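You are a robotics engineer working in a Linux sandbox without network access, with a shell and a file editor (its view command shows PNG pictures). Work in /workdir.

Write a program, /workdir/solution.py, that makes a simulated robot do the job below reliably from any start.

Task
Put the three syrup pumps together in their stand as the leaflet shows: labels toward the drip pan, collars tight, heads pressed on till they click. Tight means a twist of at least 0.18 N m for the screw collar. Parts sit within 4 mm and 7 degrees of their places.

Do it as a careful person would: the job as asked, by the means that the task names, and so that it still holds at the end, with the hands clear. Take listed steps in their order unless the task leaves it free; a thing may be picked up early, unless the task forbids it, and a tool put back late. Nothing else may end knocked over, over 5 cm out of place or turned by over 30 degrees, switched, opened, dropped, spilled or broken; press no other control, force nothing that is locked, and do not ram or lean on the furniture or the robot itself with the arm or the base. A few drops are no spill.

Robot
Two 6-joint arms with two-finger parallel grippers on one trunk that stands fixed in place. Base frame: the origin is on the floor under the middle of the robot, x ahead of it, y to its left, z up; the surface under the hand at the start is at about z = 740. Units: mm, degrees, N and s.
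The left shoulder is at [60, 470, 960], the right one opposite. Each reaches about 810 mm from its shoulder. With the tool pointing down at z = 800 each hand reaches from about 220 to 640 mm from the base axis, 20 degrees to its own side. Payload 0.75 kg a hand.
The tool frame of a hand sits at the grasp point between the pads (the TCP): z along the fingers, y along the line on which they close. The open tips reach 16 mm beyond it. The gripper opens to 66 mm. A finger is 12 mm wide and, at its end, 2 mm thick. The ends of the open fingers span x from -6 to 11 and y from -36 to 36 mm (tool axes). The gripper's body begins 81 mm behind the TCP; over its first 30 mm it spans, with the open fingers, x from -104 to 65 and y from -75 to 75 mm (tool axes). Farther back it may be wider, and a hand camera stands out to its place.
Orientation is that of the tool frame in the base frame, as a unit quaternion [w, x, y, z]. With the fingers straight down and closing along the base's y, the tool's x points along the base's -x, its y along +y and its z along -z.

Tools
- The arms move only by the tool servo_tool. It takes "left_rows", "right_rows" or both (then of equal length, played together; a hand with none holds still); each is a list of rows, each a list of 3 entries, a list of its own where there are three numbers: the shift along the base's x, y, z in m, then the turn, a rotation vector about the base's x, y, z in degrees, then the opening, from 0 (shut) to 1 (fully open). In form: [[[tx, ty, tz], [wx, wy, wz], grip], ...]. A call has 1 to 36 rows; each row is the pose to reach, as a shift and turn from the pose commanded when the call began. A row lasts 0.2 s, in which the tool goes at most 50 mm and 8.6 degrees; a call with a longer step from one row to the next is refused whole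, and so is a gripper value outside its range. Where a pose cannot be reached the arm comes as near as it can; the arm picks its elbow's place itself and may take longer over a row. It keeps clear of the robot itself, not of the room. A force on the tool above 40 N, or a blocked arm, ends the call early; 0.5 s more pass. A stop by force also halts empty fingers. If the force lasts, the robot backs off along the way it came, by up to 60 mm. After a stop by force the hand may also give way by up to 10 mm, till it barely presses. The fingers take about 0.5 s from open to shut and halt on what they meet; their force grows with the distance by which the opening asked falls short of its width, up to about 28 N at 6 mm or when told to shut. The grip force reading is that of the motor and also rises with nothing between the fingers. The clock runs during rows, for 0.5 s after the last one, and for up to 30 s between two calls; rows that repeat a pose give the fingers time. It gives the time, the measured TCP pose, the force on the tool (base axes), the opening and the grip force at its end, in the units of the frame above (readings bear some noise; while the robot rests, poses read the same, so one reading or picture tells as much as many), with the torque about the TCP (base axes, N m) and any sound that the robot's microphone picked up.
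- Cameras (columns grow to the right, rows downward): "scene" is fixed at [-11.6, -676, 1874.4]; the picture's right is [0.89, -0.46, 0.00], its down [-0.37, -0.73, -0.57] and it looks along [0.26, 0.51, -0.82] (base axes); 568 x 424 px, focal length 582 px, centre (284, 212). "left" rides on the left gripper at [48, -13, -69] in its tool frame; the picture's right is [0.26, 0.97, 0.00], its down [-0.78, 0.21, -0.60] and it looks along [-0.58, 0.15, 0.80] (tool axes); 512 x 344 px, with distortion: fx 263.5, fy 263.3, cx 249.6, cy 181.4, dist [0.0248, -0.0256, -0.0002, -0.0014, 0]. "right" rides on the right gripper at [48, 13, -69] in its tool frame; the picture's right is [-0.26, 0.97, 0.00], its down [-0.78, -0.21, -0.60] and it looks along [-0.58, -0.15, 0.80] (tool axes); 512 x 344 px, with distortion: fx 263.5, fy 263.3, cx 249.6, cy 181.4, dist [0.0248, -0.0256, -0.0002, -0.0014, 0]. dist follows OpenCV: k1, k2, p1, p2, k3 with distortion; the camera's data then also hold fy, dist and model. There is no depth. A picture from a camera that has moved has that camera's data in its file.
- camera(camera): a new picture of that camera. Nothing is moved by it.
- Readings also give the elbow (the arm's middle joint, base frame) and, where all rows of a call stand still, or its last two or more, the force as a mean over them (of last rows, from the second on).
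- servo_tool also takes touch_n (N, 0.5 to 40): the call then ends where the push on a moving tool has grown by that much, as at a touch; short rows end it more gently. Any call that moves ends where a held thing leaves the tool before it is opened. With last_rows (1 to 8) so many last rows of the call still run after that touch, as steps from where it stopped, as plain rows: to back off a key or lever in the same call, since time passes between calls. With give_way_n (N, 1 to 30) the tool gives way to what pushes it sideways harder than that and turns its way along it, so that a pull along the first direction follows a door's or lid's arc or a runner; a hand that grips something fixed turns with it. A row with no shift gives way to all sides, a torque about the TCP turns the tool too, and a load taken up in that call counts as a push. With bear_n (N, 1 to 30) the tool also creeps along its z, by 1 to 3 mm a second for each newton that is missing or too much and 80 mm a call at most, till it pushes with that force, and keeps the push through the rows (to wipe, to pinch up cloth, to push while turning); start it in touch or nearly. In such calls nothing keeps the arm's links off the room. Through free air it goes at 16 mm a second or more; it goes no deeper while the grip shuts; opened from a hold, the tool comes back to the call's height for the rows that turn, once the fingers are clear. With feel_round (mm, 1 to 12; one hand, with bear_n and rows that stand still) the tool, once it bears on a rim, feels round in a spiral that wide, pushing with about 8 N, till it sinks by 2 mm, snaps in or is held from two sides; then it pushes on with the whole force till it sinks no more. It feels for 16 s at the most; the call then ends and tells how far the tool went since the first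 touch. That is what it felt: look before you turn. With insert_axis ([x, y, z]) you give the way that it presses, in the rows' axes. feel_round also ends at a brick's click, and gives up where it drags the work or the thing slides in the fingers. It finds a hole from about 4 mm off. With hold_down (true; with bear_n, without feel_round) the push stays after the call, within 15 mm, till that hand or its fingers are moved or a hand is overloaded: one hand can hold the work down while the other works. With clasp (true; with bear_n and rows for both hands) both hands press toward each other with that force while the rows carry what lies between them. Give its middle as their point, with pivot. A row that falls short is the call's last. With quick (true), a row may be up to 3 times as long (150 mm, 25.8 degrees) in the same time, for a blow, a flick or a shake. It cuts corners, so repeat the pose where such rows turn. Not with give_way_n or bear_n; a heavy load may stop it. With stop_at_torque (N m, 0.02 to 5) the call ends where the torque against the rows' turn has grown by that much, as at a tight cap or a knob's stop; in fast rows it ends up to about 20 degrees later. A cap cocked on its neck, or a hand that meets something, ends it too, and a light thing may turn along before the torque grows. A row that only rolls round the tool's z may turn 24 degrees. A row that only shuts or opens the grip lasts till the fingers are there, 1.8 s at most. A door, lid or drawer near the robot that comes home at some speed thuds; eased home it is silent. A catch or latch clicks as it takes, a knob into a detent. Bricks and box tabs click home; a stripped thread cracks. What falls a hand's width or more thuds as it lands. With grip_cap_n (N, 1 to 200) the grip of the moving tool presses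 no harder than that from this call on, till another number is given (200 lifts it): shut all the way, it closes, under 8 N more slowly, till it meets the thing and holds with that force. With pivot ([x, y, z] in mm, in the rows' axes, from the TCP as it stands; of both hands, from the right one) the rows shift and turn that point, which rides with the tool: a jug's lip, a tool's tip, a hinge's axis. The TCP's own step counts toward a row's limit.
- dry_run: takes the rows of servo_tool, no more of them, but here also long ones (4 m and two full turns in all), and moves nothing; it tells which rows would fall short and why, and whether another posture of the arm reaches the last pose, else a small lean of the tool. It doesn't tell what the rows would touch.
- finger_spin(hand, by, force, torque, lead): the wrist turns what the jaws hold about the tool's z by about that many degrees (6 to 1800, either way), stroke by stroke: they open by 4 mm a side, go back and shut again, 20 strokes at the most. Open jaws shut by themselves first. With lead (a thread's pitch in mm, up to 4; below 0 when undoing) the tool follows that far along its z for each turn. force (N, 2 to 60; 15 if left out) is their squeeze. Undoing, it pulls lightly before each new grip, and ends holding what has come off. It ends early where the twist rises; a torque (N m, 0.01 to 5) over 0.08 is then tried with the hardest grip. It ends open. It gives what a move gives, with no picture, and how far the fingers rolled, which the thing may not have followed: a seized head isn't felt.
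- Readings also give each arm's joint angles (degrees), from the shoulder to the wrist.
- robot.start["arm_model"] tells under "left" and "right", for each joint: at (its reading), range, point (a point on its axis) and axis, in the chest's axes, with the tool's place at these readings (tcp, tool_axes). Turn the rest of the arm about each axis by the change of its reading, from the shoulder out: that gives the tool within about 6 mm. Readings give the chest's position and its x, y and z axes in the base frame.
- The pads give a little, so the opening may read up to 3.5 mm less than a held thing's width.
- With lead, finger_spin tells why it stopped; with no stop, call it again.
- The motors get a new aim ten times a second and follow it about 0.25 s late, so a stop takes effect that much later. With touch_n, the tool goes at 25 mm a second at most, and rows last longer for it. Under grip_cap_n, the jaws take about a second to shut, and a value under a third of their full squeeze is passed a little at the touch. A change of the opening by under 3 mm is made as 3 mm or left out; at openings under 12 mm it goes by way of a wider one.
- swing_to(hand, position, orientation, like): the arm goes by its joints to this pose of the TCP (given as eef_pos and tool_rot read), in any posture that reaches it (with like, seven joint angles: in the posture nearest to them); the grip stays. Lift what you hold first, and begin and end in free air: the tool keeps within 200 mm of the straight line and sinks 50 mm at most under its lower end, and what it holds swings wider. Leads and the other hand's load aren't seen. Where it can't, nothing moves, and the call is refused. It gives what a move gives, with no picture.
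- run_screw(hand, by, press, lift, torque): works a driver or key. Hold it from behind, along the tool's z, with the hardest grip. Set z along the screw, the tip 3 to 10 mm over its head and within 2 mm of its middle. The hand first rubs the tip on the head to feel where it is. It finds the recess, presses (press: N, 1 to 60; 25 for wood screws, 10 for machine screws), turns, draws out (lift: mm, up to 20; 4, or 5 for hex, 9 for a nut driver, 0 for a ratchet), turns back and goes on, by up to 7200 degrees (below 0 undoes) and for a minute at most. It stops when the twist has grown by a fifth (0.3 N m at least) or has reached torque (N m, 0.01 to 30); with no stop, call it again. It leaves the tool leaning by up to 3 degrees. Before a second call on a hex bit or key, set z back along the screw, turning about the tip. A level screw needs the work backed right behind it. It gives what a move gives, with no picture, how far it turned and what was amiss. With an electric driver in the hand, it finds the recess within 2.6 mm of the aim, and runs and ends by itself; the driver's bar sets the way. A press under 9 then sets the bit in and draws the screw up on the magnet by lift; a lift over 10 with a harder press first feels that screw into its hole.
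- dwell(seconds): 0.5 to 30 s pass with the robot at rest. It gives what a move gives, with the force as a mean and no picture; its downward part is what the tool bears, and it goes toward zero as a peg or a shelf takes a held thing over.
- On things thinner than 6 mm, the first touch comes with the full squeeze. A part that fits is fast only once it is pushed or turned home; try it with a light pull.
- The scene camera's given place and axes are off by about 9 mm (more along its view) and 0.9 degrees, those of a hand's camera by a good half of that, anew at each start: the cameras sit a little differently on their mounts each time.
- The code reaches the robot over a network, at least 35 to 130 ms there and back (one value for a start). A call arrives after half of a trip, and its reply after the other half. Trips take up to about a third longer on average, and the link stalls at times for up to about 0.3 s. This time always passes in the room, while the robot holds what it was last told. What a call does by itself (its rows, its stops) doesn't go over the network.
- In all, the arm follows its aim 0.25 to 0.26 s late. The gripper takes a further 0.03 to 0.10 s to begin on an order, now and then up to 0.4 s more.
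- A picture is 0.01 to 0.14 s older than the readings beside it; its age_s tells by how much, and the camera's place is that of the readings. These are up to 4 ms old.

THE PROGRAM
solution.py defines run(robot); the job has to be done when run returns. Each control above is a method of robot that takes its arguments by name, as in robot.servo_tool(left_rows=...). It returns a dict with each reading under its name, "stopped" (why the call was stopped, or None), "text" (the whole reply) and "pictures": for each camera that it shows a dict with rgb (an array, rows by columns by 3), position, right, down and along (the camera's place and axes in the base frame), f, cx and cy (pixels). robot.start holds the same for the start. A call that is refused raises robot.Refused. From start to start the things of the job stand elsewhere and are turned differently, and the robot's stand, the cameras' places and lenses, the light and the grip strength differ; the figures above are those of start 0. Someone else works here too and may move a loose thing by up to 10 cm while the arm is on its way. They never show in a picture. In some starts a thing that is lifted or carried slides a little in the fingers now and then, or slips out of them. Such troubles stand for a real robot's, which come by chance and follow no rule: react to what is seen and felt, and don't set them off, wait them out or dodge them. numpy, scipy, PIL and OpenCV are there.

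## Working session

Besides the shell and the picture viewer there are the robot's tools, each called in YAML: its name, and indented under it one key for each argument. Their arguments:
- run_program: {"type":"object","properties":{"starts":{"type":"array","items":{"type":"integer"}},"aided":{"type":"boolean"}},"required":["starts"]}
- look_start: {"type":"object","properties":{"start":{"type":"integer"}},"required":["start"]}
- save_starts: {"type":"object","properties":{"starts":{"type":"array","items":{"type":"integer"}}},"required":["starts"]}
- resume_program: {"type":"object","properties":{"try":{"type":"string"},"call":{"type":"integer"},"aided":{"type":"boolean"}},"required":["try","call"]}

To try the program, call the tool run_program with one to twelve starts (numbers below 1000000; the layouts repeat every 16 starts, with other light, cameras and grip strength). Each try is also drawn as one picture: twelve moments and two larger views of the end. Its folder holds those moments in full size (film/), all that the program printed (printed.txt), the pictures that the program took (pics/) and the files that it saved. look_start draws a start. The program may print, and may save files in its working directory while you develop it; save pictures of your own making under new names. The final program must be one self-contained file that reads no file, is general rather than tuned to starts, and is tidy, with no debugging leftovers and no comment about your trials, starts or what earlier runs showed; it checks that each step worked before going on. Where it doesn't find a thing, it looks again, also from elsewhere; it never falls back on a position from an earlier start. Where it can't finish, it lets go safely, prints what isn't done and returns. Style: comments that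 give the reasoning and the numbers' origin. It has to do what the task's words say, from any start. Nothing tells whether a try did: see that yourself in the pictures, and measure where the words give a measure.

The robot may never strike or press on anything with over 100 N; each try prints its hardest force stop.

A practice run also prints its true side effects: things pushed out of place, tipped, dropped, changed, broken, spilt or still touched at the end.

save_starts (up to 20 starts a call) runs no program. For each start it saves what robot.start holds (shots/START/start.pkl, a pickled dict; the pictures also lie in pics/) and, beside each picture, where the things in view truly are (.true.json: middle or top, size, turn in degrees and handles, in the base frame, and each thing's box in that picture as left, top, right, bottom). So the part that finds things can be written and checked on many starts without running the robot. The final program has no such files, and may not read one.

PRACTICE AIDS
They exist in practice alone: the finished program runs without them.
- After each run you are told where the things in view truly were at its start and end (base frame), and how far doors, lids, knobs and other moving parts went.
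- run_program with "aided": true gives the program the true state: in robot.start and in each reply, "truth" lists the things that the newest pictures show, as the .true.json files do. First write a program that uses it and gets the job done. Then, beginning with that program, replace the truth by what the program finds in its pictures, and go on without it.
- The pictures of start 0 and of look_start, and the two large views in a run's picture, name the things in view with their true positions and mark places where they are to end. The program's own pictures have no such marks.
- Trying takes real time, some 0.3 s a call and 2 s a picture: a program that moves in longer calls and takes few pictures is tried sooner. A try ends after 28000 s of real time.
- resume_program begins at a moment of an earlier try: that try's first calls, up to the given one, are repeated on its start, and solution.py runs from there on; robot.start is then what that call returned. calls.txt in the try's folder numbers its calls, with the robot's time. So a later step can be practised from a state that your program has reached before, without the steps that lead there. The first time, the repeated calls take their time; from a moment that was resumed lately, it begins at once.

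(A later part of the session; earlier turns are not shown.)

```bash
cd /workdir/dev; cat src/60_plan.py src/70_move.py src/72_look.py
```

```text
# --------------------------------------------------------------------------------------
# Planning: what the arms reach, what the hands would touch, where to grip
# --------------------------------------------------------------------------------------
HIGH = 940.     # with the tool this high, the fingers pass over a finished bottle (892) by 30 mm


def as_balls(points):
    return np.pad(points, ((0, 0), (0, 1)))


def hand_balls(width):
    """The hand as balls (x, y, z, radius) in the tool frame."""
    corners = finger_sections(width)
    fingers = [a + (b - a) * share for finger in corners for a, b in zip(finger, finger[1:]) for share in (0, .5)]
    fingers = np.vstack([np.vstack([c, (c[:2] + c[2:]) / 2]) for c in fingers])
    rail = lattice([-12, 12], np.linspace(-63, 63, 8), [-94], [15])
    cameras = np.vstack([lattice([54], [-13, 13], [-78], [14]), lattice([-88, -66], [-9, 9], [-118], [20])])
    wrist = [[0, 0, -125, 38], [0, 0, -165, 42], [0, 0, -200, 45]]
    return np.vstack([as_balls(fingers), rail, cameras, wrist])


FOREARM = lattice([0], [0], [-40, -80, -120, -160], [30])       # balls back from the wrist


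def room(poses, balls, obstacles, far=40., table=True):
    """For each pose of the balls, the least distance to the obstacles or the table, up to `far`."""
    points = np.einsum('nij,bj->nbi', poses[:, :3, :3], balls[:, :3]) + poses[:, None, :3, 3]
    radii = np.broadcast_to(balls[:, 3], points.shape[:2])
    least = np.minimum(points[..., 2] - radii - (TABLE if table else 0), far)
    for shape, pose in obstacles:
        local = (points - pose[:3, 3]) @ pose[:3, :3]
        near = np.maximum(shape.low - local, local - shape.high).max(-1) - radii < far
        if near.any():
            least[near] = np.minimum(least[near], shape.distance(local[near]) - radii[near])
    return least.min(1)


def strain(body, poses):
    """How awkward the arm is at each pose: about 0 at ease, infinite out of range.

    A nearly straight elbow or wrist turns the joints' friction into large errors of the hand.
    """
    q = body.solve(poses)
    bend = np.minimum(q[..., 2], q[..., 2] + body.offsets[2]) - body.links.crook
    spare = np.minimum(q - body.links.range[:, 0], body.links.range[:, 1] - q).min(-1)
    inside = (spare > 2.5) & (bend > 17) & (q[..., 2] < 160) & (q[..., 4] > 15) & (np.abs(q[..., 3]) < 100)
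    cost = (np.maximum(55 - bend, 0) / 25) ** 2 + (np.maximum(40 - q[..., 4], 0) / 20) ** 2 + (q[..., 3] / 70) ** 2
    return np.where(inside, cost + (q[..., 5] / 200) ** 2 + (np.maximum(9 - spare, 0) / 4) ** 2, np.inf)


def effort(body, poses):
    """The strain, and the lean of the tool: an upright hand sees and places best."""
    return strain(body, poses) + ((180 - tilt_of(poses)) / 35) ** 2


class Grips:
    """Ways to hold a thing: the tool's pose in its frame, the width gripped, the opening beforehand."""

    def __init__(self, *spots):
        rows = [(frame(place) @ spin(1, sum(roll)) @ spin(2, yaw) @ spin(1, 180 - lean) @ frame(-PAD), width, cost)
                for place, yaws, leans, width, cost, *roll in spots for yaw in yaws for lean in leans]
        self.holds, self.widths, self.costs = (np.array(column) for column in zip(*rows))
        self.costs = self.costs.astype(float)
        self.openings = np.minimum(self.widths + 16, OPEN)

    def keep_off(self, points, radius):
        """Rule out the grips for fitting whose fingers would come within a millimetre of a rod through some points."""
        for i in np.flatnonzero(self.costs < FETCH):
            x, y, z = app(inv(self.holds[i]), points).T
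            height, aside = TIP - z, np.abs(y) - self.widths[i] / 2
            x0, x1, y0, y1 = (np.interp(height, SECTIONS[:, 0], column) for column in SECTIONS.T[1:])
            spare = np.max([x0 - x, x - x1, y0 - aside, aside - y1, -height], 0).min() - radius
            self.costs[i] += 1.5 / spare ** 2 if spare > 1 else np.inf

    def likeness(self, grip):
        """1 for the grips that put the fingers where this one does, falling to 0 some 25 degrees or 4 mm away."""
        apart = inv(self.holds[grip] @ frame(PAD)) @ self.holds @ frame(PAD)
        turned = np.degrees(np.arccos(np.minimum(np.abs(apart[:, 1, 1]), 1))) + tilt_of(apart)
        return np.exp(-(turned / 25) ** 2 - (norm(apart[:, :3, 3]) / 4) ** 2)


FETCH = 5       # the cost of a grip that serves to fetch a part, but not to fit it
AROUND = np.arange(0, 360, 15)
ALONG, ACROSS = (0, 180), (90, 270)     # the fingers close along the part's y, or across it
LEANS = (0, 10, 20, 28, 36, 44, -12)
ANY_LEAN = LEANS + (50, -28, -46, -54, -62, -76, -90, 62, 76, 90, 105, 120, 134, 180, -160, -136, -118)
# Each spot: where the pads go, the hand's turns and leans, the width there, a cost, and maybe a roll of the hand.
GRIPS = {
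    'stand': Grips(*[((x, 30, 25), ACROSS, LEANS, 26, .3) for x in (-39, 39)],
                   *[((x, 1.2, 25), ALONG, LEANS, 6, abs(x) / 39) for x in (-78, 0, 78)], ((0, 58.8, 25), ALONG, LEANS, 6, 1.5)),
    'rack': Grips(*[((x, 0, 82), ALONG, LEANS, 44, abs(x) / 60) for x in (-60, -25, 25, 60)]),
    # By the neck, or, to stand it up again, by the body near its centre of weight.
    'bottle': Grips(((0, 0, 81), AROUND, ANY_LEAN, 26, 0), ((0, 0, 50), ALONG + ACROSS, ANY_LEAN, 50, 2)),
    # Round the whole pan the rear finger would meet the bottles, so it is pinched by a wall.
    'pan': Grips(*[((x, y, 14), ALONG, LEANS, 2, abs(x) / 40) for x in (-35, 0, 35) for y in (-23, 23)]),
    'grate': Grips(((0, 0, 22), ALONG, LEANS, 11, 0), ((0, 0, 22), ACROSS, LEANS, 28, .5)),
    'pump': Grips(((0, 0, 89), AROUND, ANY_LEAN, 13.4, 0)),
    # The highest grips are for a part beside the board, whose edge would stop the fingertips.
    'collar': Grips(((0, 0, 11), AROUND, ANY_LEAN, 36, 0), ((0, 0, 7.5), AROUND[::2], ANY_LEAN, 36, 1),
                    ((0, 0, 18), AROUND[::2], ANY_LEAN, 36, 3)),
    # By the cap, across the spout; a head that lies is taken with one finger beside the spout, or by the spout.
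    'head': Grips(((0, 0, 13), [a + b for a in ACROSS for b in range(-36, 37, 12)], ANY_LEAN, 24, 0),
                  ((0, 0, 18.5), [a + b for a in ACROSS for b in (-24, 0, 24)], ANY_LEAN, 24, 3),
                  ((0, 0, 5.5), ALONG, (-136, -118, -105, -90, -76, -62, 76, 90, 105, 120, 134), 24, FETCH),
                  ((0, 0, 5.5), (12, 168), (-118, -90, -76, -62, 105, 120), 24, FETCH),
                  ((0, 0, 5.5), (192, 348), (-118, -105, 62, 76, 90, 120), 24, FETCH),
                  *[((0, -35, 17), ACROSS, ANY_LEAN, 5.4, FETCH, roll) for roll in range(-36, 37, 12)]),
}
GRIPS['head'].keep_off(lattice([0], np.linspace(-48, -14, 12), [17]), 2.7)     # a finger on the spout would turn it
# A head that is let go with this lean rights itself; it would fall over from about 43 degrees on.
RIGHTING = [resting('head', (1, lean)) for lean in (-27, 27)]


def come_to_rest(pose):
    """The pose that a thing takes after it is let go on the board."""
    return upright(*pose[:2, 3], BOARD, yaw_of(pose)) if 10 < tilt_of(pose) < 30 else pose


# --------------------------------------------------------------------------------------
# Getting about
# --------------------------------------------------------------------------------------
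class Mover:
    def __init__(self, robot):
        self.robot = robot
        self.world = World(robot.start)
        self.arms = [Arm(robot, body) for body in self.world.bodies.values()]
        self.stand, self.board = self.world.things[:2]

    def obstacles(self, but=()):
        fixed = [(BEAM, np.eye(4))] + [(EASEL, self.board.pose @ EASEL_PLACE)] * (not self.board.lost)
        return [(thing.shape, thing.pose) for thing in self.world.in_place() if thing not in but] + fixed

    def balls(self, arm):
        """The hand and what it holds."""
        balls = hand_balls(max(arm.width, arm.opening))
        if arm.held:
            balls = np.vstack([balls, as_balls(app(arm.held.pose, arm.held.shape.skin))])
        return balls

    def lifted(self, arm, pose, by):
        """Joint angles for a pose raised by so much, drawn in toward the shoulder if that is too far."""
        pose = raised(pose, by)
        wrist = app(pose, -UP * arm.links.lengths[2]) - arm.links.shoulder
        level = np.sqrt(max(.98 * arm.links.lengths[:2].sum() ** 2 - wrist[2] ** 2, 1))
        return arm.body.solve(shifted(pose, np.r_[wrist[:2] * min(level / norm(wrist[:2]) - 1, 0), 0]))

    def travel(self, arm, goal, floor=0.):
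        for other in self.arms:
            if other is not arm:
                self.park(other)
        arm.parked = False
        self.go(arm, goal, floor)

    def park(self, arm):
        """Out to its own side, high above everything."""
        if not arm.parked:
            self.go(arm, upright(330, arm.links.shoulder[1], 1030) @ spin(1, 180), HIGH)
            arm.parked = True

    def go(self, arm, goal, floor):
        """Up, across and down again, no higher than it takes to pass everything by 20 mm."""
        start, balls, obstacles = arm.pose(), self.balls(arm), self.obstacles()
        heights = np.array([start[2, 3], goal[2, 3]])
        enough = 20
        if norm(gap(goal, start) / [40, 40, 100, 20, 20, 20]) < 1:
            enough = min(20, room(np.array([start, goal]), balls, obstacles).min() - 1)
        for level in np.arange(max(heights.min(), floor), 1200, 15):
            rises = np.maximum(level - heights, 0)
            across = np.linspace(self.lifted(arm, start, rises[0]), self.lifted(arm, goal, rises[1]), 25)
            if room(np.array([arm.body.tool(q) for q in across]), balls, obstacles).min() >= enough:
                break
        way = np.array([arm.body.q] + [self.lifted(arm, start, h) for h in np.linspace(0, rises[0], 6)[1:]] +
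                       list(across) + [self.lifted(arm, goal, h) for h in np.linspace(rises[1], 0, 6)[1:]])
        poses = np.array([arm.links.forward(q)[0] for q in way])
        steps = np.array([gap(a, b) for a, b in zip(poses[1:], poses)])
        # On average 22 mm or 4.5 degrees to a row, starting and ending softly.
        clock = np.r_[0, np.cumsum(np.maximum(norm(steps[:, :3]) / 22, norm(steps[:, 3:]) / 4.5) + 1e-6)]
        ticks = clock[-1] * (1 - np.cos(np.linspace(0, np.pi, int(clock[-1]) + 4)[1:])) / 2
        arm.follow(np.array([np.interp(ticks, clock, joint) for joint in way.T]).T)
        arm.learn(way[-1], free=True)


# --------------------------------------------------------------------------------------
# Looking
# --------------------------------------------------------------------------------------
FIELD = (200, -500), (740, 680)     # corners of the part of the table that the hands can reach


class Observer(Mover):
    def snap(self, arm):
        picture = self.robot.camera(camera=arm.side)['pictures'][arm.side]
        view = View(picture, arm.side, arm.links.inverse(camera_pose(picture) @ inv(arm.body.nominal)), arm.width)
        view.mask(arm.body.mount)
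        return view

    def look(self, arm, thing):
        """Take a picture, correct everything by it, and tell whether it shows a thing where it should be."""
        fit = self.world.see(self.snap(arm)).get(thing)
        return fit is not None and fit.good

    def vantage(self, arm, points, distance, earlier=(), along=None, floor=0.):
        """A pose from which the camera sees some points clear of the fingers: its cost, it, the line of sight.

        The line of sight is to differ from the earlier ones, and to run along a given one if there is one.
        """
        yaw, tilt, roll = lattice(AROUND, [-25, -12, 0, 15, 30, 42], [-15, 0, 15]).T
        poses = spin(2, yaw) @ spin(1, 180 - tilt) @ spin(0, roll)
        eyes = poses @ arm.body.mount
        sights = eyes[:, :3, :3] @ unit(np.array([0, -.22, 1]))     # 12 degrees off the middle, away from the fingers
        places = points.mean(0) - sights * distance
        poses[:, :3, 3] = places - eyes[:, :3, 3]
        cost = .5 * effort(arm.body, poses) + norm(arm.body.solve(poses) - arm.body.q) / 200
        cost += arm.parked + 5 * bool(arm.held)
        cost += sum(3 * np.exp(-(norm(sights - before) / .45) ** 2) for before in earlier)
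        cost += 0 if along is None else 8 * norm(sights - along) ** 2
        cost[poses[:, 2, 3] < floor] = np.inf
        obstacles, best = self.obstacles(), (np.inf, None, None)
        screens = [(shape, pose) for shape, pose in obstacles if shape.distance(app(inv(pose), points)).max() > 3]
        for i in np.argsort(cost):
            if cost[i] >= best[0]:
                break
            if room(poses[i, None], self.balls(arm), obstacles)[0] > 22:
                hidden = np.any([shape.hides(app(inv(pose), places[i]), app(inv(pose), points))
                                 for shape, pose in screens] + [np.zeros(len(points))], axis=0)
                best = min(best, (cost[i] + 6 * hidden.mean(), poses[i], sights[i]), key=lambda option: option[0])
        return best

    def face(self, points, distance, earlier, arms=None, **wishes):
        """Bring the handiest camera to a vantage; gives its arm, or None if there is no vantage."""
        options = [(*self.vantage(arm, points, distance, earlier[-3:], **wishes), arm) for arm in arms or self.arms]
        _, pose, sight, arm = min(options, key=lambda option: option[0])
        if pose is None:
            return None
        earlier.append(sight)
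        self.travel(arm, pose, wishes.get('floor', 0))
        return arm

    def inspect(self, thing, distance=150):
        """Whether close pictures from different sides show a thing about where it should be."""
        points = app(thing.pose, thing.shape.skin[::len(thing.shape.skin) // 30 + 1])
        points, earlier, views = points[points[:, 2] >= np.median(points[:, 2]) - 1], [], []
        # It may have been moved, so the fingertips stay 20 mm higher than it and all that it carries.
        floor = max(app(part.pose, part.shape.skin)[:, 2].max() for part in self.world.load_of(thing)) + TIP + 20
        for _ in range(3):
            arm = (self.face(points, distance + thing.shape.reach / 2, earlier, floor=floor) or
                   self.face(points, distance + 100 + thing.shape.reach / 2, earlier, floor=floor))
            if arm:
                views.append(self.snap(arm))
                self.world.see(views[-1], [other for other in self.world.known() if other not in self.world.load_of(thing)])
            if len(views) > 1 and self.world.measure(thing, views):
                return True
        return False

    def tour(self, targets, arms=None):
        """Pictures of these places from high above, where nothing unknown can be in the way."""
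        views, earlier = [], []
        for x, y in targets:
            for inward in (0, .1, .2):
                target = np.array([[x + (300 - x) * inward, y * (1 - inward), BOARD + 20]])
                arm = self.face(target, 280, earlier, arms, floor=HIGH, along=-UP * .4)
                if arm:
                    views.append(self.snap(arm))
                    break
        return views

    def overview(self, shift):
        """Both arms go over their halves in two rows, and both look at the middle."""
        return [view for arm, ys in zip(self.arms, ((10, 70, 220, 370, 520), (90, 30, -110, -240, -370)))
                for view in self.tour([(x + shift[0], y + shift[1]) for i, y in enumerate(ys)
                                       for x in (360, 560)[::(-1) ** i]], [arm])]

    def calibrate(self, views):
        """Find the stand in a single view; its many crisp edges then tell both arms' errors."""
        world, stand = self.world, self.stand
        for view in views[::3]:
            world.see_fingers(view)
        for view in views:
            view.mask(world.bodies[view.side].mount)
        for view in views:
            for pose in Search(world, [view], *FIELD).guesses('stand', np.eye(4), [BOARD])[:2]:
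                fit = world.fit(view, stand.shape, pose, [5, 5, 0, 0, 0, 3])
                if fit.grade > .93 and fit.seen == 1:
                    world.put(stand, pose, [20, 20, .2, .05, .05, 8])
                    stand.firm = True
                    for other in sorted(views, key=lambda other: other is not view):
                        world.see(other)
                    return True
        return False

    def survey(self):
        """Find everything, the large things first, and go over the table again for what is missing."""
        world, board, views = self.world, self.board, []
        for shift in ((0, 0), (40, -60), (-40, 60)):
            views += self.overview(shift)
            if self.stand.lost and not self.calibrate(views):
                continue
            if board.lost:
                pose = Search(world, views, *FIELD).guesses('board', np.eye(4), [BOARD])[0]
                world.put(board, upright(*pose[:2, 3], BOARD, wrap(yaw_of(pose), 180)), [4, 6, .2, .05, .05, 1])
                for view in views:
                    world.see(view, [board])
                points = app(board.pose, lattice(np.linspace(-130, 130, 8), np.linspace(-380, 380, 20), [0]))
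                for side in world.bodies:
                    shots = [(view, world.camera(view)) for view in views if view.side == side]
                    world.wood[side] = np.median(np.vstack([view.colours(camera, points[view.shows(camera, points)])
                                                            for view, camera in shots
                                                            if view.shows(camera, points).any()]), 0)
            for kinds in (('rack', 'pan', 'grate', 'bottle'), ('collar', 'head')):
                self.discover([t for t in world.things if t.lost and t.kind in kinds], views, FIELD, (TABLE, BOARD))
            if not any(thing.lost for thing in world.things):
                break
        return not board.lost

    def discover(self, things, views, patch, heights):
        """Search some views for lost things; what is not beyond doubt has to bear a close look."""
        world, search = self.world, Search(self.world, views, *patch)
        for thing in things:
            options = (match for match in search.find(thing, heights) if search.possible(thing, match[1]))
            for grade, pose in itertools.islice(options, 3):
                if grade < .66:
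                    break
                world.move(thing, pose)
                if grade > .9:
                    world.adopt(thing, [world.fit(view, thing.shape, pose, [2, 2, 2, .5, .5, 1], thing, believed=False)
                                        for view, _ in search.nearest(thing.shape, pose)])
                    break
                if self.inspect(thing):
                    break
                world.lose(thing)

    def seek(self, thing):
        """Find a thing again: round where it last was, since it is moved by 10 cm at most, then everywhere."""
        self.world.lose(thing)
        centre, heights = thing.middle[:2], (TABLE, BOARD)
        for turn in (0, 30):
            around = centre + spin(2, np.arange(0, 360, 60) + turn)[:, :2, 0] * (70 + 2 * turn)
            reach = 150 + thing.shape.reach + 2 * turn
            self.discover([thing], self.tour(np.clip(around, *FIELD)), (centre - reach, centre + reach), heights)
            heights = (TABLE, BOARD, BOARD + 10, BOARD + 23)    # it may have fallen on the stand or the grate
            if not thing.lost:
                return
        self.discover([thing], self.overview((0, 0)), FIELD, heights)
        thing.sought = thing.lost

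    def find_label(self, bottle):
        """Look at one face after another till the label's is clear, and make that the bottle's front."""
        tried, earlier = np.zeros(4), []
        for _ in range(5):
            if np.diff(np.sort(bottle.faces))[-1] > 3.2:
                break
            options = []
            for face in range(4):
                T = bottle.pose @ spin(2, 90 * face)
                points = app(T, lattice([-16, 0, 16], [-29], [31, 42, 55]))
                along = unit(T[:3, 1] - UP * .9)
                cost = min(self.vantage(arm, points, 190, along=along)[0] for arm in self.arms)
                options.append((cost + 6 * tried[face] - np.clip(bottle.faces[face], -6, 1) * 1.5, face, points, along))
            _, face, points, along = min(options, key=lambda option: option[0])
            tried[face] += 1
            arm = self.face(points, 190, earlier, along=along)
            if arm:
                self.look(arm, bottle)
        front = bottle.faces.argmax()
        bottle.pose, bottle.faces = bottle.pose @ spin(2, 90 * front), np.roll(bottle.faces, -front)
```

```bash
cd /workdir/dev; cat src/74_handle.py src/76_stand.py
```

```text
# --------------------------------------------------------------------------------------
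# Picking and placing
# --------------------------------------------------------------------------------------
HOVER = 45.     # the hand comes down on a thing from this high
DETOUR = 5.     # what it costs to put a thing down on the way, against the efforts of the arms
# Where to try next when a part misses its opening, in units of its play there.
PECKS = np.array([(0, 0), (0, 0), (1.1, 0), (-1.1, 0), (0, 1.1), (0, -1.1), (1.7, 1.7), (-1.7, -1.7), (1.7, -1.7), (-1.7, 1.7)])
# Heights are in mm above the seat. For each part: the height at which it is clear of its base; its play;
# and its gates, each with the heights aimed at in turn and the ones that show it is through.
FITTINGS = {
    'bottle': (26, .9, {26: [(18, 21), (10, 13), (-3, 3.5)]}),      # the pocket's rim
    'pan': (6, 1., {}),                                             # see `corner`
    'grate': (16, 2.2, {16: [(8, 12), (-3, 3.5)]}),                 # the pan's rim
    'pump': (76, 1.2, {76: [(64, 70)], 13: [(3, 8), (-3, 4)]}),     # its tube, then its body enter the neck
    'collar': (39, .9, {8: [(-3, 3.2)]}),                           # over the stem, then onto the neck
    'head': (10.4, .7, {10.4: [(1.5, 8.8)]}),                       # onto the stem, down to the catch at 5
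}


class Handler(Observer):
    def usable(self, arm, holds, openings, pose, rise, thing, extra=()):
        """The cost of each hold with a thing at a pose, the hand coming down to it from `rise` above."""
        tools = pose @ holds
        cost = effort(arm.body, tools) + .5 * strain(arm.body, raised(tools, rise))
        cost[tilt_of(tools) < 120] = np.inf
        if thing.kind == 'head' and pose[2, 3] > BOARD + NECK:      # a hand that leans much presses it askew
            cost += (np.maximum(150 - tilt_of(tools), 0) / 5) ** 2
        obstacles = self.obstacles(self.world.load_of(thing) if thing.kind == 'rack' else [thing]) + list(extra)
        q = arm.body.solve(tools)
        forearms = shifted(spin(2, q[:, 0]) @ spin(1, q[:, 1] + q[:, 2]), (tools @ [0, 0, -arm.links.lengths[2], 1])[:, :3])
        for opening in np.unique(openings):
            some = np.isfinite(cost) & (openings == opening)
            if some.any():
                gaps = np.min([room(raised(tools[some], h), hand_balls(opening), obstacles, 15) for h in (0, 20, 40)] +
                              [room(forearms[some], FOREARM, obstacles, 15)], 0)
                cost[some] += np.where(gaps > .5, np.exp(-gaps / 3) * 3, np.inf)
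        return cost

    def usable_as_held(self, arm, pose, rise):
        return self.usable(arm, inv(arm.held.pose)[None], np.array([arm.width + 14]), pose, rise, arm.held)[0]

    def costs(self, thing, pose, rise=HOVER, extra=()):
        grips = GRIPS[thing.kind]
        return np.array([self.usable(arm, grips.holds, grips.openings, pose, rise, thing, extra) for arm in self.arms])

    def free_poses(self, thing, rests, keep_off=()):
        """Poses on free parts of the board, for each rest and turn: one near the thing, one that both arms reach."""
        shape, poses = thing.shape, []
        spots = app(self.board.pose, lattice(np.linspace(-120, 120, 9), np.linspace(-360, 360, 25), [0]))
        obstacles = self.obstacles([thing, self.board]) + list(keep_off)
        reaches = np.array([norm((spots - arm.links.shoulder)[:, :2]) for arm in self.arms])
        near = norm(spots - app(self.world.where(thing), shape.middle)) + 2 * np.maximum(reaches.min(0) - 520, 0)
        outside = shape.skin[::len(shape.skin) // 40 + 1]
        for rest, turn in itertools.product(rests, AROUND[::2]):
            T = spin(2, turn) @ rest
            there = shifted(np.repeat(T[None], len(spots), 0), spots - app(T, shape.middle) * [1, 1, 0])
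            corners = np.einsum('nij,bj->nbi', inv(self.board.pose) @ there, np.c_[outside, np.ones(len(outside))])
            gaps = room(raised(there, 5), as_balls(outside), obstacles, 35, table=False)
            free = (gaps > 16) & (np.abs(corners[..., :2]) < [146, 396]).all((1, 2))
            crowding = np.where(free, 4 * (35 - gaps), np.inf)
            poses += [there[i] for i in {np.argmin(crowding + near), np.argmin(crowding + 2 * reaches.max(0))} if free[i]]
        return poses

    def lift_for(self, thing):
        return max(HOVER, FITTINGS[thing.kind][0] + 10) if thing.base else HOVER

    def plan(self, thing, goals, rise):
        """The next move toward one of some poses: cost, arm, grip, and a goal's index or a pose on the way.

        Where no one grip serves at both ends, the thing is put down once or twice and taken anew.
        """
        extra = GRIPS[thing.kind].costs
        taking = self.costs(thing, thing.squared, self.lift_for(thing)) + extra + thing.shunned
        ends = np.where(extra < FETCH, 1.5 * np.array([self.costs(thing, goal, rise) for goal in goals]), np.inf)
        targets = list(range(len(goals)))
        if (taking + ends).min() > 2 * DETOUR and np.isfinite(taking).any() and np.isfinite(ends).any():
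            lying = raised(thing.pose, -app(thing.pose, thing.shape.skin)[:, 2].min())
            rests = [rest for rest in RESTS[thing.kind] if tilt_of(rest) < tilt_of(lying) - 45] or RESTS[thing.kind][:1]
            if 45 < tilt_of(lying) < 135:
                rests = rests + [lying] + RIGHTING * (thing.kind == 'head')
            stops = self.free_poses(thing, rests + [lying] * (thing.kind == 'pump' and tilt_of(lying) < 45))
            there, onward = np.array([self.costs(thing, stop) for stop in stops]), ends.min(0)
            after = np.array([cost if come_to_rest(stop) is stop else self.costs(thing, come_to_rest(stop))
                              for stop, cost in zip(stops, there)])
            for _ in range(2 * len(stops[:1])):
                via = there + DETOUR + (after + extra + onward).min((1, 2), keepdims=True)
                onward = np.minimum(onward, via.min(0))
            ends, targets = np.concatenate([ends, via]) if stops else ends, targets + stops
        total = taking + ends
        i, side, grip = np.unravel_index(total.argmin(), total.shape)
        return total.min(), self.arms[side], grip, targets[i]

    def reach_for(self, arm, thing, hold, opening, within=1.2):
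        """Bring the open fingers round a thing, looking at it twice on the way down; tells whether they got there."""
        wide = room(raised(thing.squared @ hold, HOVER)[None], hand_balls(OPEN), self.obstacles())[0] > 8
        arm.opening = OPEN if wide else opening
        self.travel(arm, raised(thing.squared @ hold, HOVER))
        self.world.loosen(thing, .35 * thing.leeway)
        seen = self.look(arm, thing)
        if not seen and not thing.base:
            raise Trouble(f'the {thing.name} is not where it was')
        arm.opening = opening
        arm.glide(raised(thing.squared @ hold, 22))
        if not self.look(arm, thing) and not seen:
            raise Trouble(f'the {thing.name} is not where it was')
        arm.glide(raised(thing.squared @ hold, 6))
        arm.settle(thing.squared @ hold, within)
        arm.relax()
        # A fingertip that stands on the board's edge leaves the hand a little high, which does no harm.
        miss = gap(arm.pose(), thing.squared @ hold)
        return norm(miss[:2]) < 3.5 and -4 < miss[2] < 6

    def take(self, arm, thing, grip):
        grips = GRIPS[thing.kind]
        hold = grips.holds[grip]
        there = self.reach_for(arm, thing, hold, grips.openings[grip])
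        if there:
            arm.set_fingers(0)
        # The pads give, so the opening reads a little less than the width.
        if not there or not -min(4, .6 * grips.widths[grip]) < arm.width - grips.widths[grip] < 4:
            thing.shunned = thing.shunned + 4 * grips.likeness(grip)
            raise Trouble(f'the fingers did not close on the {thing.name}')
        in_hand = inv(arm.pose()) @ thing.squared
        in_hand[1, 3] -= app(in_hand, app(hold, PAD))[1]      # the fingers have centred it
        self.world.put(thing, in_hand, [.7, .4, .7, 1, 1, 1], arm.side)
        arm.held, arm.grasp = thing, arm.width

    def pick_up(self, arm, thing, grip):
        lift = self.lift_for(thing) - 15 * (not thing.base)
        self.take(arm, thing, grip)
        arm.glide(raised(arm.pose(), lift), 8)
        self.watch_load(arm)

    def watch_load(self, arm):
        """See how the held thing lies in the fingers; it may have slid or swung."""
        thing = arm.held
        if arm.empty:
            raise Trouble(f'the {thing.name} has slipped out')
        self.world.loosen(thing, [.25, .03, .3, .1, .2 + .7 * thing.bumped, .3])
        return self.world.see(self.snap(arm))

    def let_go(self, arm, base=None, seat=None):
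        """Open the fingers without a jolt and draw them away upward."""
        thing = arm.held
        if seat is None:
            self.world.put(thing, self.world.where(thing), 2 * PLAY, hand=arm.body)
        else:
            self.world.put(thing, base.pose @ seat, 2 * PLAY, base=base)
        arm.held = None
        arm.relax()
        arm.set_fingers(arm.width + 14)
        if thing.kind == 'head' and tilt_of(arm.pose()) < 150:
            arm.glide(arm.pose() @ frame(-20 * UP))     # a finger may be under the spout
        arm.glide(raised(arm.pose(), HOVER), 8)
        arm.opening = OPEN

    def tool_for(self, arm, pose):
        """Where the tool has to be for the held thing to have a pose."""
        tool = pose @ inv(arm.held.pose)
        q = arm.body.solve(tool)
        if norm(gap(arm.body.tool(q), tool)) > 2 or (np.abs(q - arm.links.range.mean(1)) > np.ptp(arm.links.range, axis=1) / 2).any():
            raise Trouble(f'the {arm.held.name} cannot be brought there as it is held')
        return tool

    def put_down(self, arm, pose):
        thing = arm.held
        self.travel(arm, self.tool_for(arm, raised(pose, 25)))
        self.watch_load(arm)
        arm.glide(self.tool_for(arm, raised(pose, 5)))
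        arm.glide(self.tool_for(arm, raised(pose, -3)), 2., learn=False)
        self.let_go(arm)
        thing.pose = come_to_rest(thing.pose)
        if not self.inspect(thing):
            self.seek(thing)

    def put_aside(self, arm):
        """Put the held thing down anywhere that its hold allows, if need be just as it hangs."""
        thing, there = arm.held, self.world.where(arm.held)
        for rests in (RESTS[thing.kind], [raised(there, -app(there, thing.shape.skin)[:, 2].min())]):
            poses = self.free_poses(thing, rests)
            costs = [self.usable_as_held(arm, pose, HOVER) + tilt_of(pose) / 20 for pose in poses]
            if np.isfinite(costs).any():
                return self.put_down(arm, poses[np.argmin(costs)])
        raise Trouble(f'there is no place to put the {thing.name}')

    def insert(self, arm, base, seat):
        """Lower the held thing through its gates to a seat on a base.

        The arm is too soft to feel a touch, but a part that is in line sinks past a gate, and one that
        is not stays on top. That one is lifted, looked at, and tried a little to one side.
        """
        thing, world = arm.held, self.world
        clear, play, gates = FITTINGS[thing.kind]

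        def tool(height, aside=(0, 0)):
            return self.tool_for(arm, base.pose @ seat @ frame((*aside, height)))

        def sinks(aim, aside):
            arm.glide(tool(aim, aside), 3.5, learn=False)
            return self.height(thing, base, seat)

        self.travel(arm, tool(clear + 20))
        world.loosen(self.stand, [.7, .7, 0, 0, 0, .3])
        fits = self.watch_load(arm)
        if thing.kind == 'head' and not (base in fits and fits[base].count > 30):
            # Seen from above, the head hides the stem, so the hand steps back to show it.
            self.travel(arm, shifted(tool(clear + 35), -35 * unit(arm.pose()[:3, 0] * [1, 1, 0])))
            self.watch_load(arm)
            self.travel(arm, tool(clear + 20))
        if self.stand.misses:
            raise Trouble('the stand is not where it was')
        if thing.kind == 'pan':
            return self.corner(arm, base.pose @ seat)
        # A square part has to clear its opening at all four corners.
        corners = lattice([-1, 1], [-1, 1], [0]) * thing.shape.high * (thing.kind in ('bottle', 'grate'))
        for gate, stages in gates.items():
            for i, aside in enumerate(PECKS * play):
                if i or gate == max(gates):
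                    arm.glide(tool(gate + 8))
                    self.watch_load(arm)
                    if thing.misses > 1:
                        raise Trouble(f'the {thing.name} has shifted in the fingers')
                    arm.settle(tool(gate + 3, aside), min(play, 1.2), app(thing.pose, corners + UP * (max(gates) - gate)))
                if all(sinks(aim, aside) < through for aim, through in stages):
                    break
                thing.bumped = True
            else:
                raise Trouble(f'the {thing.name} does not go in')

    def corner(self, arm, goal):
        """The pan hinges in the pinch and its ends are out of sight, so it cannot be lined up to a millimetre.

        One corner is dipped well inside the frame and drawn into the frame's corner; then the rest drops in.
        """
        x, y, _ = app(inv(arm.held.pose), PAD)
        side = np.array([np.sign(x + 5), np.sign(y), 1])
        corner = side * SHAPES['pan'].high * [1, 1, 0]
        # The other two sides then lie about as high as the frame.
        dipped = frame(corner, rot([-5 * side[1], 1.2 * side[0], 0])) @ frame(-corner)

        def tool(place, lean):
            return self.tool_for(arm, goal @ frame(side * place) @ lean)

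        arm.glide(tool((-6, -5, 15), dipped))
        arm.settle(tool((-6, -5, 9), dipped), 1.5)
        for place in ((-6, -5, -2), (-6, 4, -2), (5, 4, -2)):
            arm.glide(tool(place, dipped), 2.5, learn=False)
        for place in ((4, 3, -3), (0, 0, -2)):
            arm.glide(tool(place, np.eye(4)), 1.5, learn=False)

    def height(self, thing, base, seat):
        return (inv(base.pose @ seat) @ self.world.where(thing))[2, 3]


# --------------------------------------------------------------------------------------
# Bringing the stand within reach
# --------------------------------------------------------------------------------------
def plate_gaps(poses, points):
    """Seen from above, the least distance from the stand's plate at each pose to some points."""
    local = np.einsum('nbi,nij->nbj', points[None] - poses[:, None, :3, 3], poses[:, :3, :3])
    over = np.abs(local[..., :2]) - SHAPES['stand'].high[:2]
    return (norm(np.maximum(over, 0)) + np.minimum(over.max(-1), 0)).min(1)


def slid(pose, moves):
    """The pose shifted by x and y and turned about its own z, for each of some moves (x, y, turn)."""
    return shifted(pose @ spin(2, moves[:, 2]), moves * [1, 1, 0])


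class StandMover(Handler):
    """A collar can only be turned by an upright hand, which reaches some 560 mm from its shoulder.

    The stand is loose, so it is slid over the board till every pocket is that near to one of the arms.
    """

    slides = 0                  # how often it has been slid
    rack_shift = np.zeros(3)    # how far the rack has been moved out of the way

    def best_slide(self):
        """The cheapest move of the stand, which may be none, and the things that are in its way."""
        stand = self.stand
        moves = lattice(np.arange(-180, 181, 15), np.arange(-240, 241, 15), np.arange(-90, 91, 15)).astype(float)
        poses = slid(stand.pose, moves)
        cost = (norm(moves[:, :2]) + 2 * np.abs(moves[:, 2])) / 120 + (1.5 + 2 * self.slides) * moves.any(1)
        # It has to stand firm, with its middle well on the board and the bottles' weight hardly past the edge.
        corners = np.c_[lattice([-120, 120], [-70, 70], [0]), np.ones(4)]
        pockets = np.c_[POCKETS, np.zeros(3), np.ones(3)]
        on_board = inv(self.board.pose) @ poses
        cost += np.maximum(np.abs(on_board[:, 0] @ corners.T).max(1) - 150, 0) / 40
        cost[moves.any(1) & ((np.abs(on_board[:, 0, 3]) > 105) | (np.abs(on_board[:, 0] @ pockets.T).max(1) > 160))] = np.inf
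        reach = np.array([norm(np.swapaxes(poses[:, :2] @ pockets.T, 1, 2) - arm.links.shoulder[:2]) for arm in self.arms])
        cost += np.where(reach.min(0) < np.where(moves.any(1), 562, 574)[:, None], (np.maximum(reach.min(0) - 525, 0) / 25) ** 2, np.inf).sum(1)
        # Bottles come from one side and the small parts from the other, so a leaning hand of either is to reach.
        cost += .5 * np.minimum((np.maximum(reach - 600, 0) / 50) ** 2, DETOUR).sum((0, 2))
        some = np.argsort(cost)[:700]
        moves, poses, cost = moves[some], poses[some], cost[some]
        # Pan and heads are held one way only, so it matters which way the hand has to lean.
        for kind, places in (('pan', [(*PAN_PLACE, FLOOR)]), ('head', [(x, y, FLOOR + HEAD_ON) for x, y in POCKETS])):
            holds = GRIPS[kind].holds[GRIPS[kind].costs < 2]
            lying = np.mean([thing.middle for thing in self.world.all(kind)], 0)
            nearest = min(self.arms, key=lambda arm: norm(arm.links.shoulder - lying))
            for place in places:
                tools = frame(place) @ holds[tilt_of(holds) > 130]
                tools = tools[room(tools, hand_balls(20), self.filled(np.eye(4))[::3], table=False) > 3]
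                cost += np.min([.6 * effort(arm.body, poses[:, None] @ tools).min(1) +
                                DETOUR * (arm is not nearest) * (1.5 if kind == 'pan' else .6) for arm in self.arms], 0)
        in_way = {}
        for thing in self.world.in_place():
            if thing.kind not in ('stand', 'board') and not thing.base:
                points = app(thing.pose, thing.shape.skin[::len(thing.shape.skin) // 50 + 1])
                gaps = np.array([plate_gaps(slid(stand.pose, moves * share), points) for share in (0, .2, .4, .6, .8, 1)])
                in_way[thing] = gaps.min(0) < np.minimum(12, gaps[0] - 1)
                crowding = np.clip(1 - gaps[-1] / (70 if thing.kind == 'rack' else 35), 0, 1)
                cost += np.where(in_way[thing], np.inf if thing.kind == 'rack' else 3, 1.5 * crowding)
        best = cost.argmin()
        return moves[best] * np.isfinite(cost[best]), [thing for thing in in_way if in_way[thing][best]]

    def filled(self, pose):
        """What will stand in the pockets in the end, as obstacles."""
        parts = (('bottle', 0), ('collar', COLLAR_TIGHT), ('head', HEAD_ON))
        return [(SHAPES[kind], pose @ frame((x, y, FLOOR + z))) for x, y in POCKETS for kind, z in parts]

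    def hemmed_in(self):
        """The loose parts that the hands could hardly get at any more once the stand is filled."""
        def cost(thing, extra=()):
            return (self.costs(thing, thing.pose, extra=extra) + GRIPS[thing.kind].costs).min()
        parts = [thing for thing in self.world.in_place() if thing.kind in FITTINGS and not thing.base]
        return [thing for thing in parts if cost(thing, self.filled(self.stand.pose)) > cost(thing) + 3.5]

    def clear_away(self, thing, move=np.zeros(3), keep_off=()):
        way = slid(self.stand.pose, np.outer(np.linspace(0, 1, 6), move))
        places = self.free_poses(thing, RESTS[thing.kind][:1], [(self.stand.shape, pose) for pose in way] + list(keep_off))
        places = [place for place in places if self.costs(thing, place, extra=self.filled(way[-1])).min() < 2.5]
        cost, arm, grip, target = self.plan(thing, places, HOVER) if places else [np.inf] * 4
        if not np.isfinite(cost):
            raise Trouble(f'the {thing.name} cannot be cleared away')
        self.pick_up(arm, thing, grip)
        self.put_down(arm, places[target] if np.ndim(target) == 0 else target)

    def unblock(self, thing, goals, rise):
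        """Move the neighbour that keeps the hands away from a thing or from its seat."""
        world = self.world

        def cost_with(other, by):
            poses = {part: part.pose for part in world.load_of(other)}
            for part in poses:
                part.pose = shifted(part.pose, by)
            cost = self.costs(thing, thing.squared, self.lift_for(thing)).min()
            cost += min(self.costs(thing, goal, rise).min() for goal in goals)
            for part in poses:
                part.pose = poses[part]
            return cost

        others = [t for t in world.in_place() if not t.base and t.kind not in ('stand', 'board') and t is not thing]
        others = [t for t in others if np.isfinite(cost_with(t, UP * 1e3))]
        if not others or np.isfinite(cost_with(others[0], np.zeros(3))):
            raise Trouble(f'the {thing.name} is out of reach')
        other = min(others, key=lambda t: t.kind == 'rack')
        if other.kind != 'rack':
            return self.clear_away(other, keep_off=[(BERTH, frame(pose[:3, 3])) for pose in (thing.pose, goals[0])])
        # The rack is none of the job's parts, so it has to stay within 5 cm of its place.
        moves = spin(2, yaw_of(other.pose) + AROUND[::2])[:, :3, 0] * 40 - self.rack_shift
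        obstacles = self.obstacles(world.load_of(other) + [self.board])
        gaps = room(np.array([shifted(other.pose, move) for move in moves]), as_balls(other.shape.skin), obstacles, table=False)
        costs = [cost_with(other, move) + abs(move @ other.pose[:3, 1]) / 20 for move in moves] + np.where(gaps > 4, 0, np.inf)
        if not np.isfinite(costs).any():
            raise Trouble(f'the rack is in the way of the {thing.name}')
        self.rack_shift = self.rack_shift + self.slide(other, moves[costs.argmin()])

    def slide(self, thing, move):
        """Pinch the stand or the rack and slide it as much of the way as that hold allows; gives that part."""
        world, grips, shares = self.world, GRIPS[thing.kind], np.linspace(0, 1, 9)
        way = slid(thing.pose, np.outer(shares, move))
        costs = np.array([self.costs(thing, pose) for pose in way])
        rolls = np.stack([arm.body.solve(way[:, None] @ grips.holds)[..., 5] for arm in self.arms], 1)
        costs[1:][np.abs(np.diff(rolls, axis=0)) > 90] = np.inf
        costs = (np.maximum.accumulate(costs) + grips.costs + 8 * (1 - shares[:, None, None]))[1:]
        if not np.isfinite(costs).any():
            raise Trouble(f'the {thing.name} is out of reach')
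        last, side, grip = np.unravel_index(costs.argmin(), costs.shape)
        arm, move, start = self.arms[side], move * shares[last + 1], thing.pose
        load = {part: inv(start) @ part.pose for part in world.load_of(thing)[1:]}
        self.take(arm, thing, grip)
        try:
            rows = int(max(norm(move[:2]) / 5, abs(move[2]) / 2)) + 2
            way = slid(start, np.outer(np.r_[0, np.linspace(0, 1, rows), 1], move))
            # The stand weighs about 13 N. Bearing half of that keeps within the payload and halves the friction.
            arm.follow(arm.body.solve(way @ inv(thing.pose)), force=-6.5 * (thing is self.stand))
        finally:
            self.let_go(arm)
            thing.pose, thing.firm = upright(*thing.pose[:2, 3], start[2, 3], yaw_of(thing.pose)), True
            for part, seat in load.items():
                world.put(part, thing.pose @ seat, PLAY, base=part.base)
        if not self.inspect(thing):
            self.seek(thing)
        return move
```

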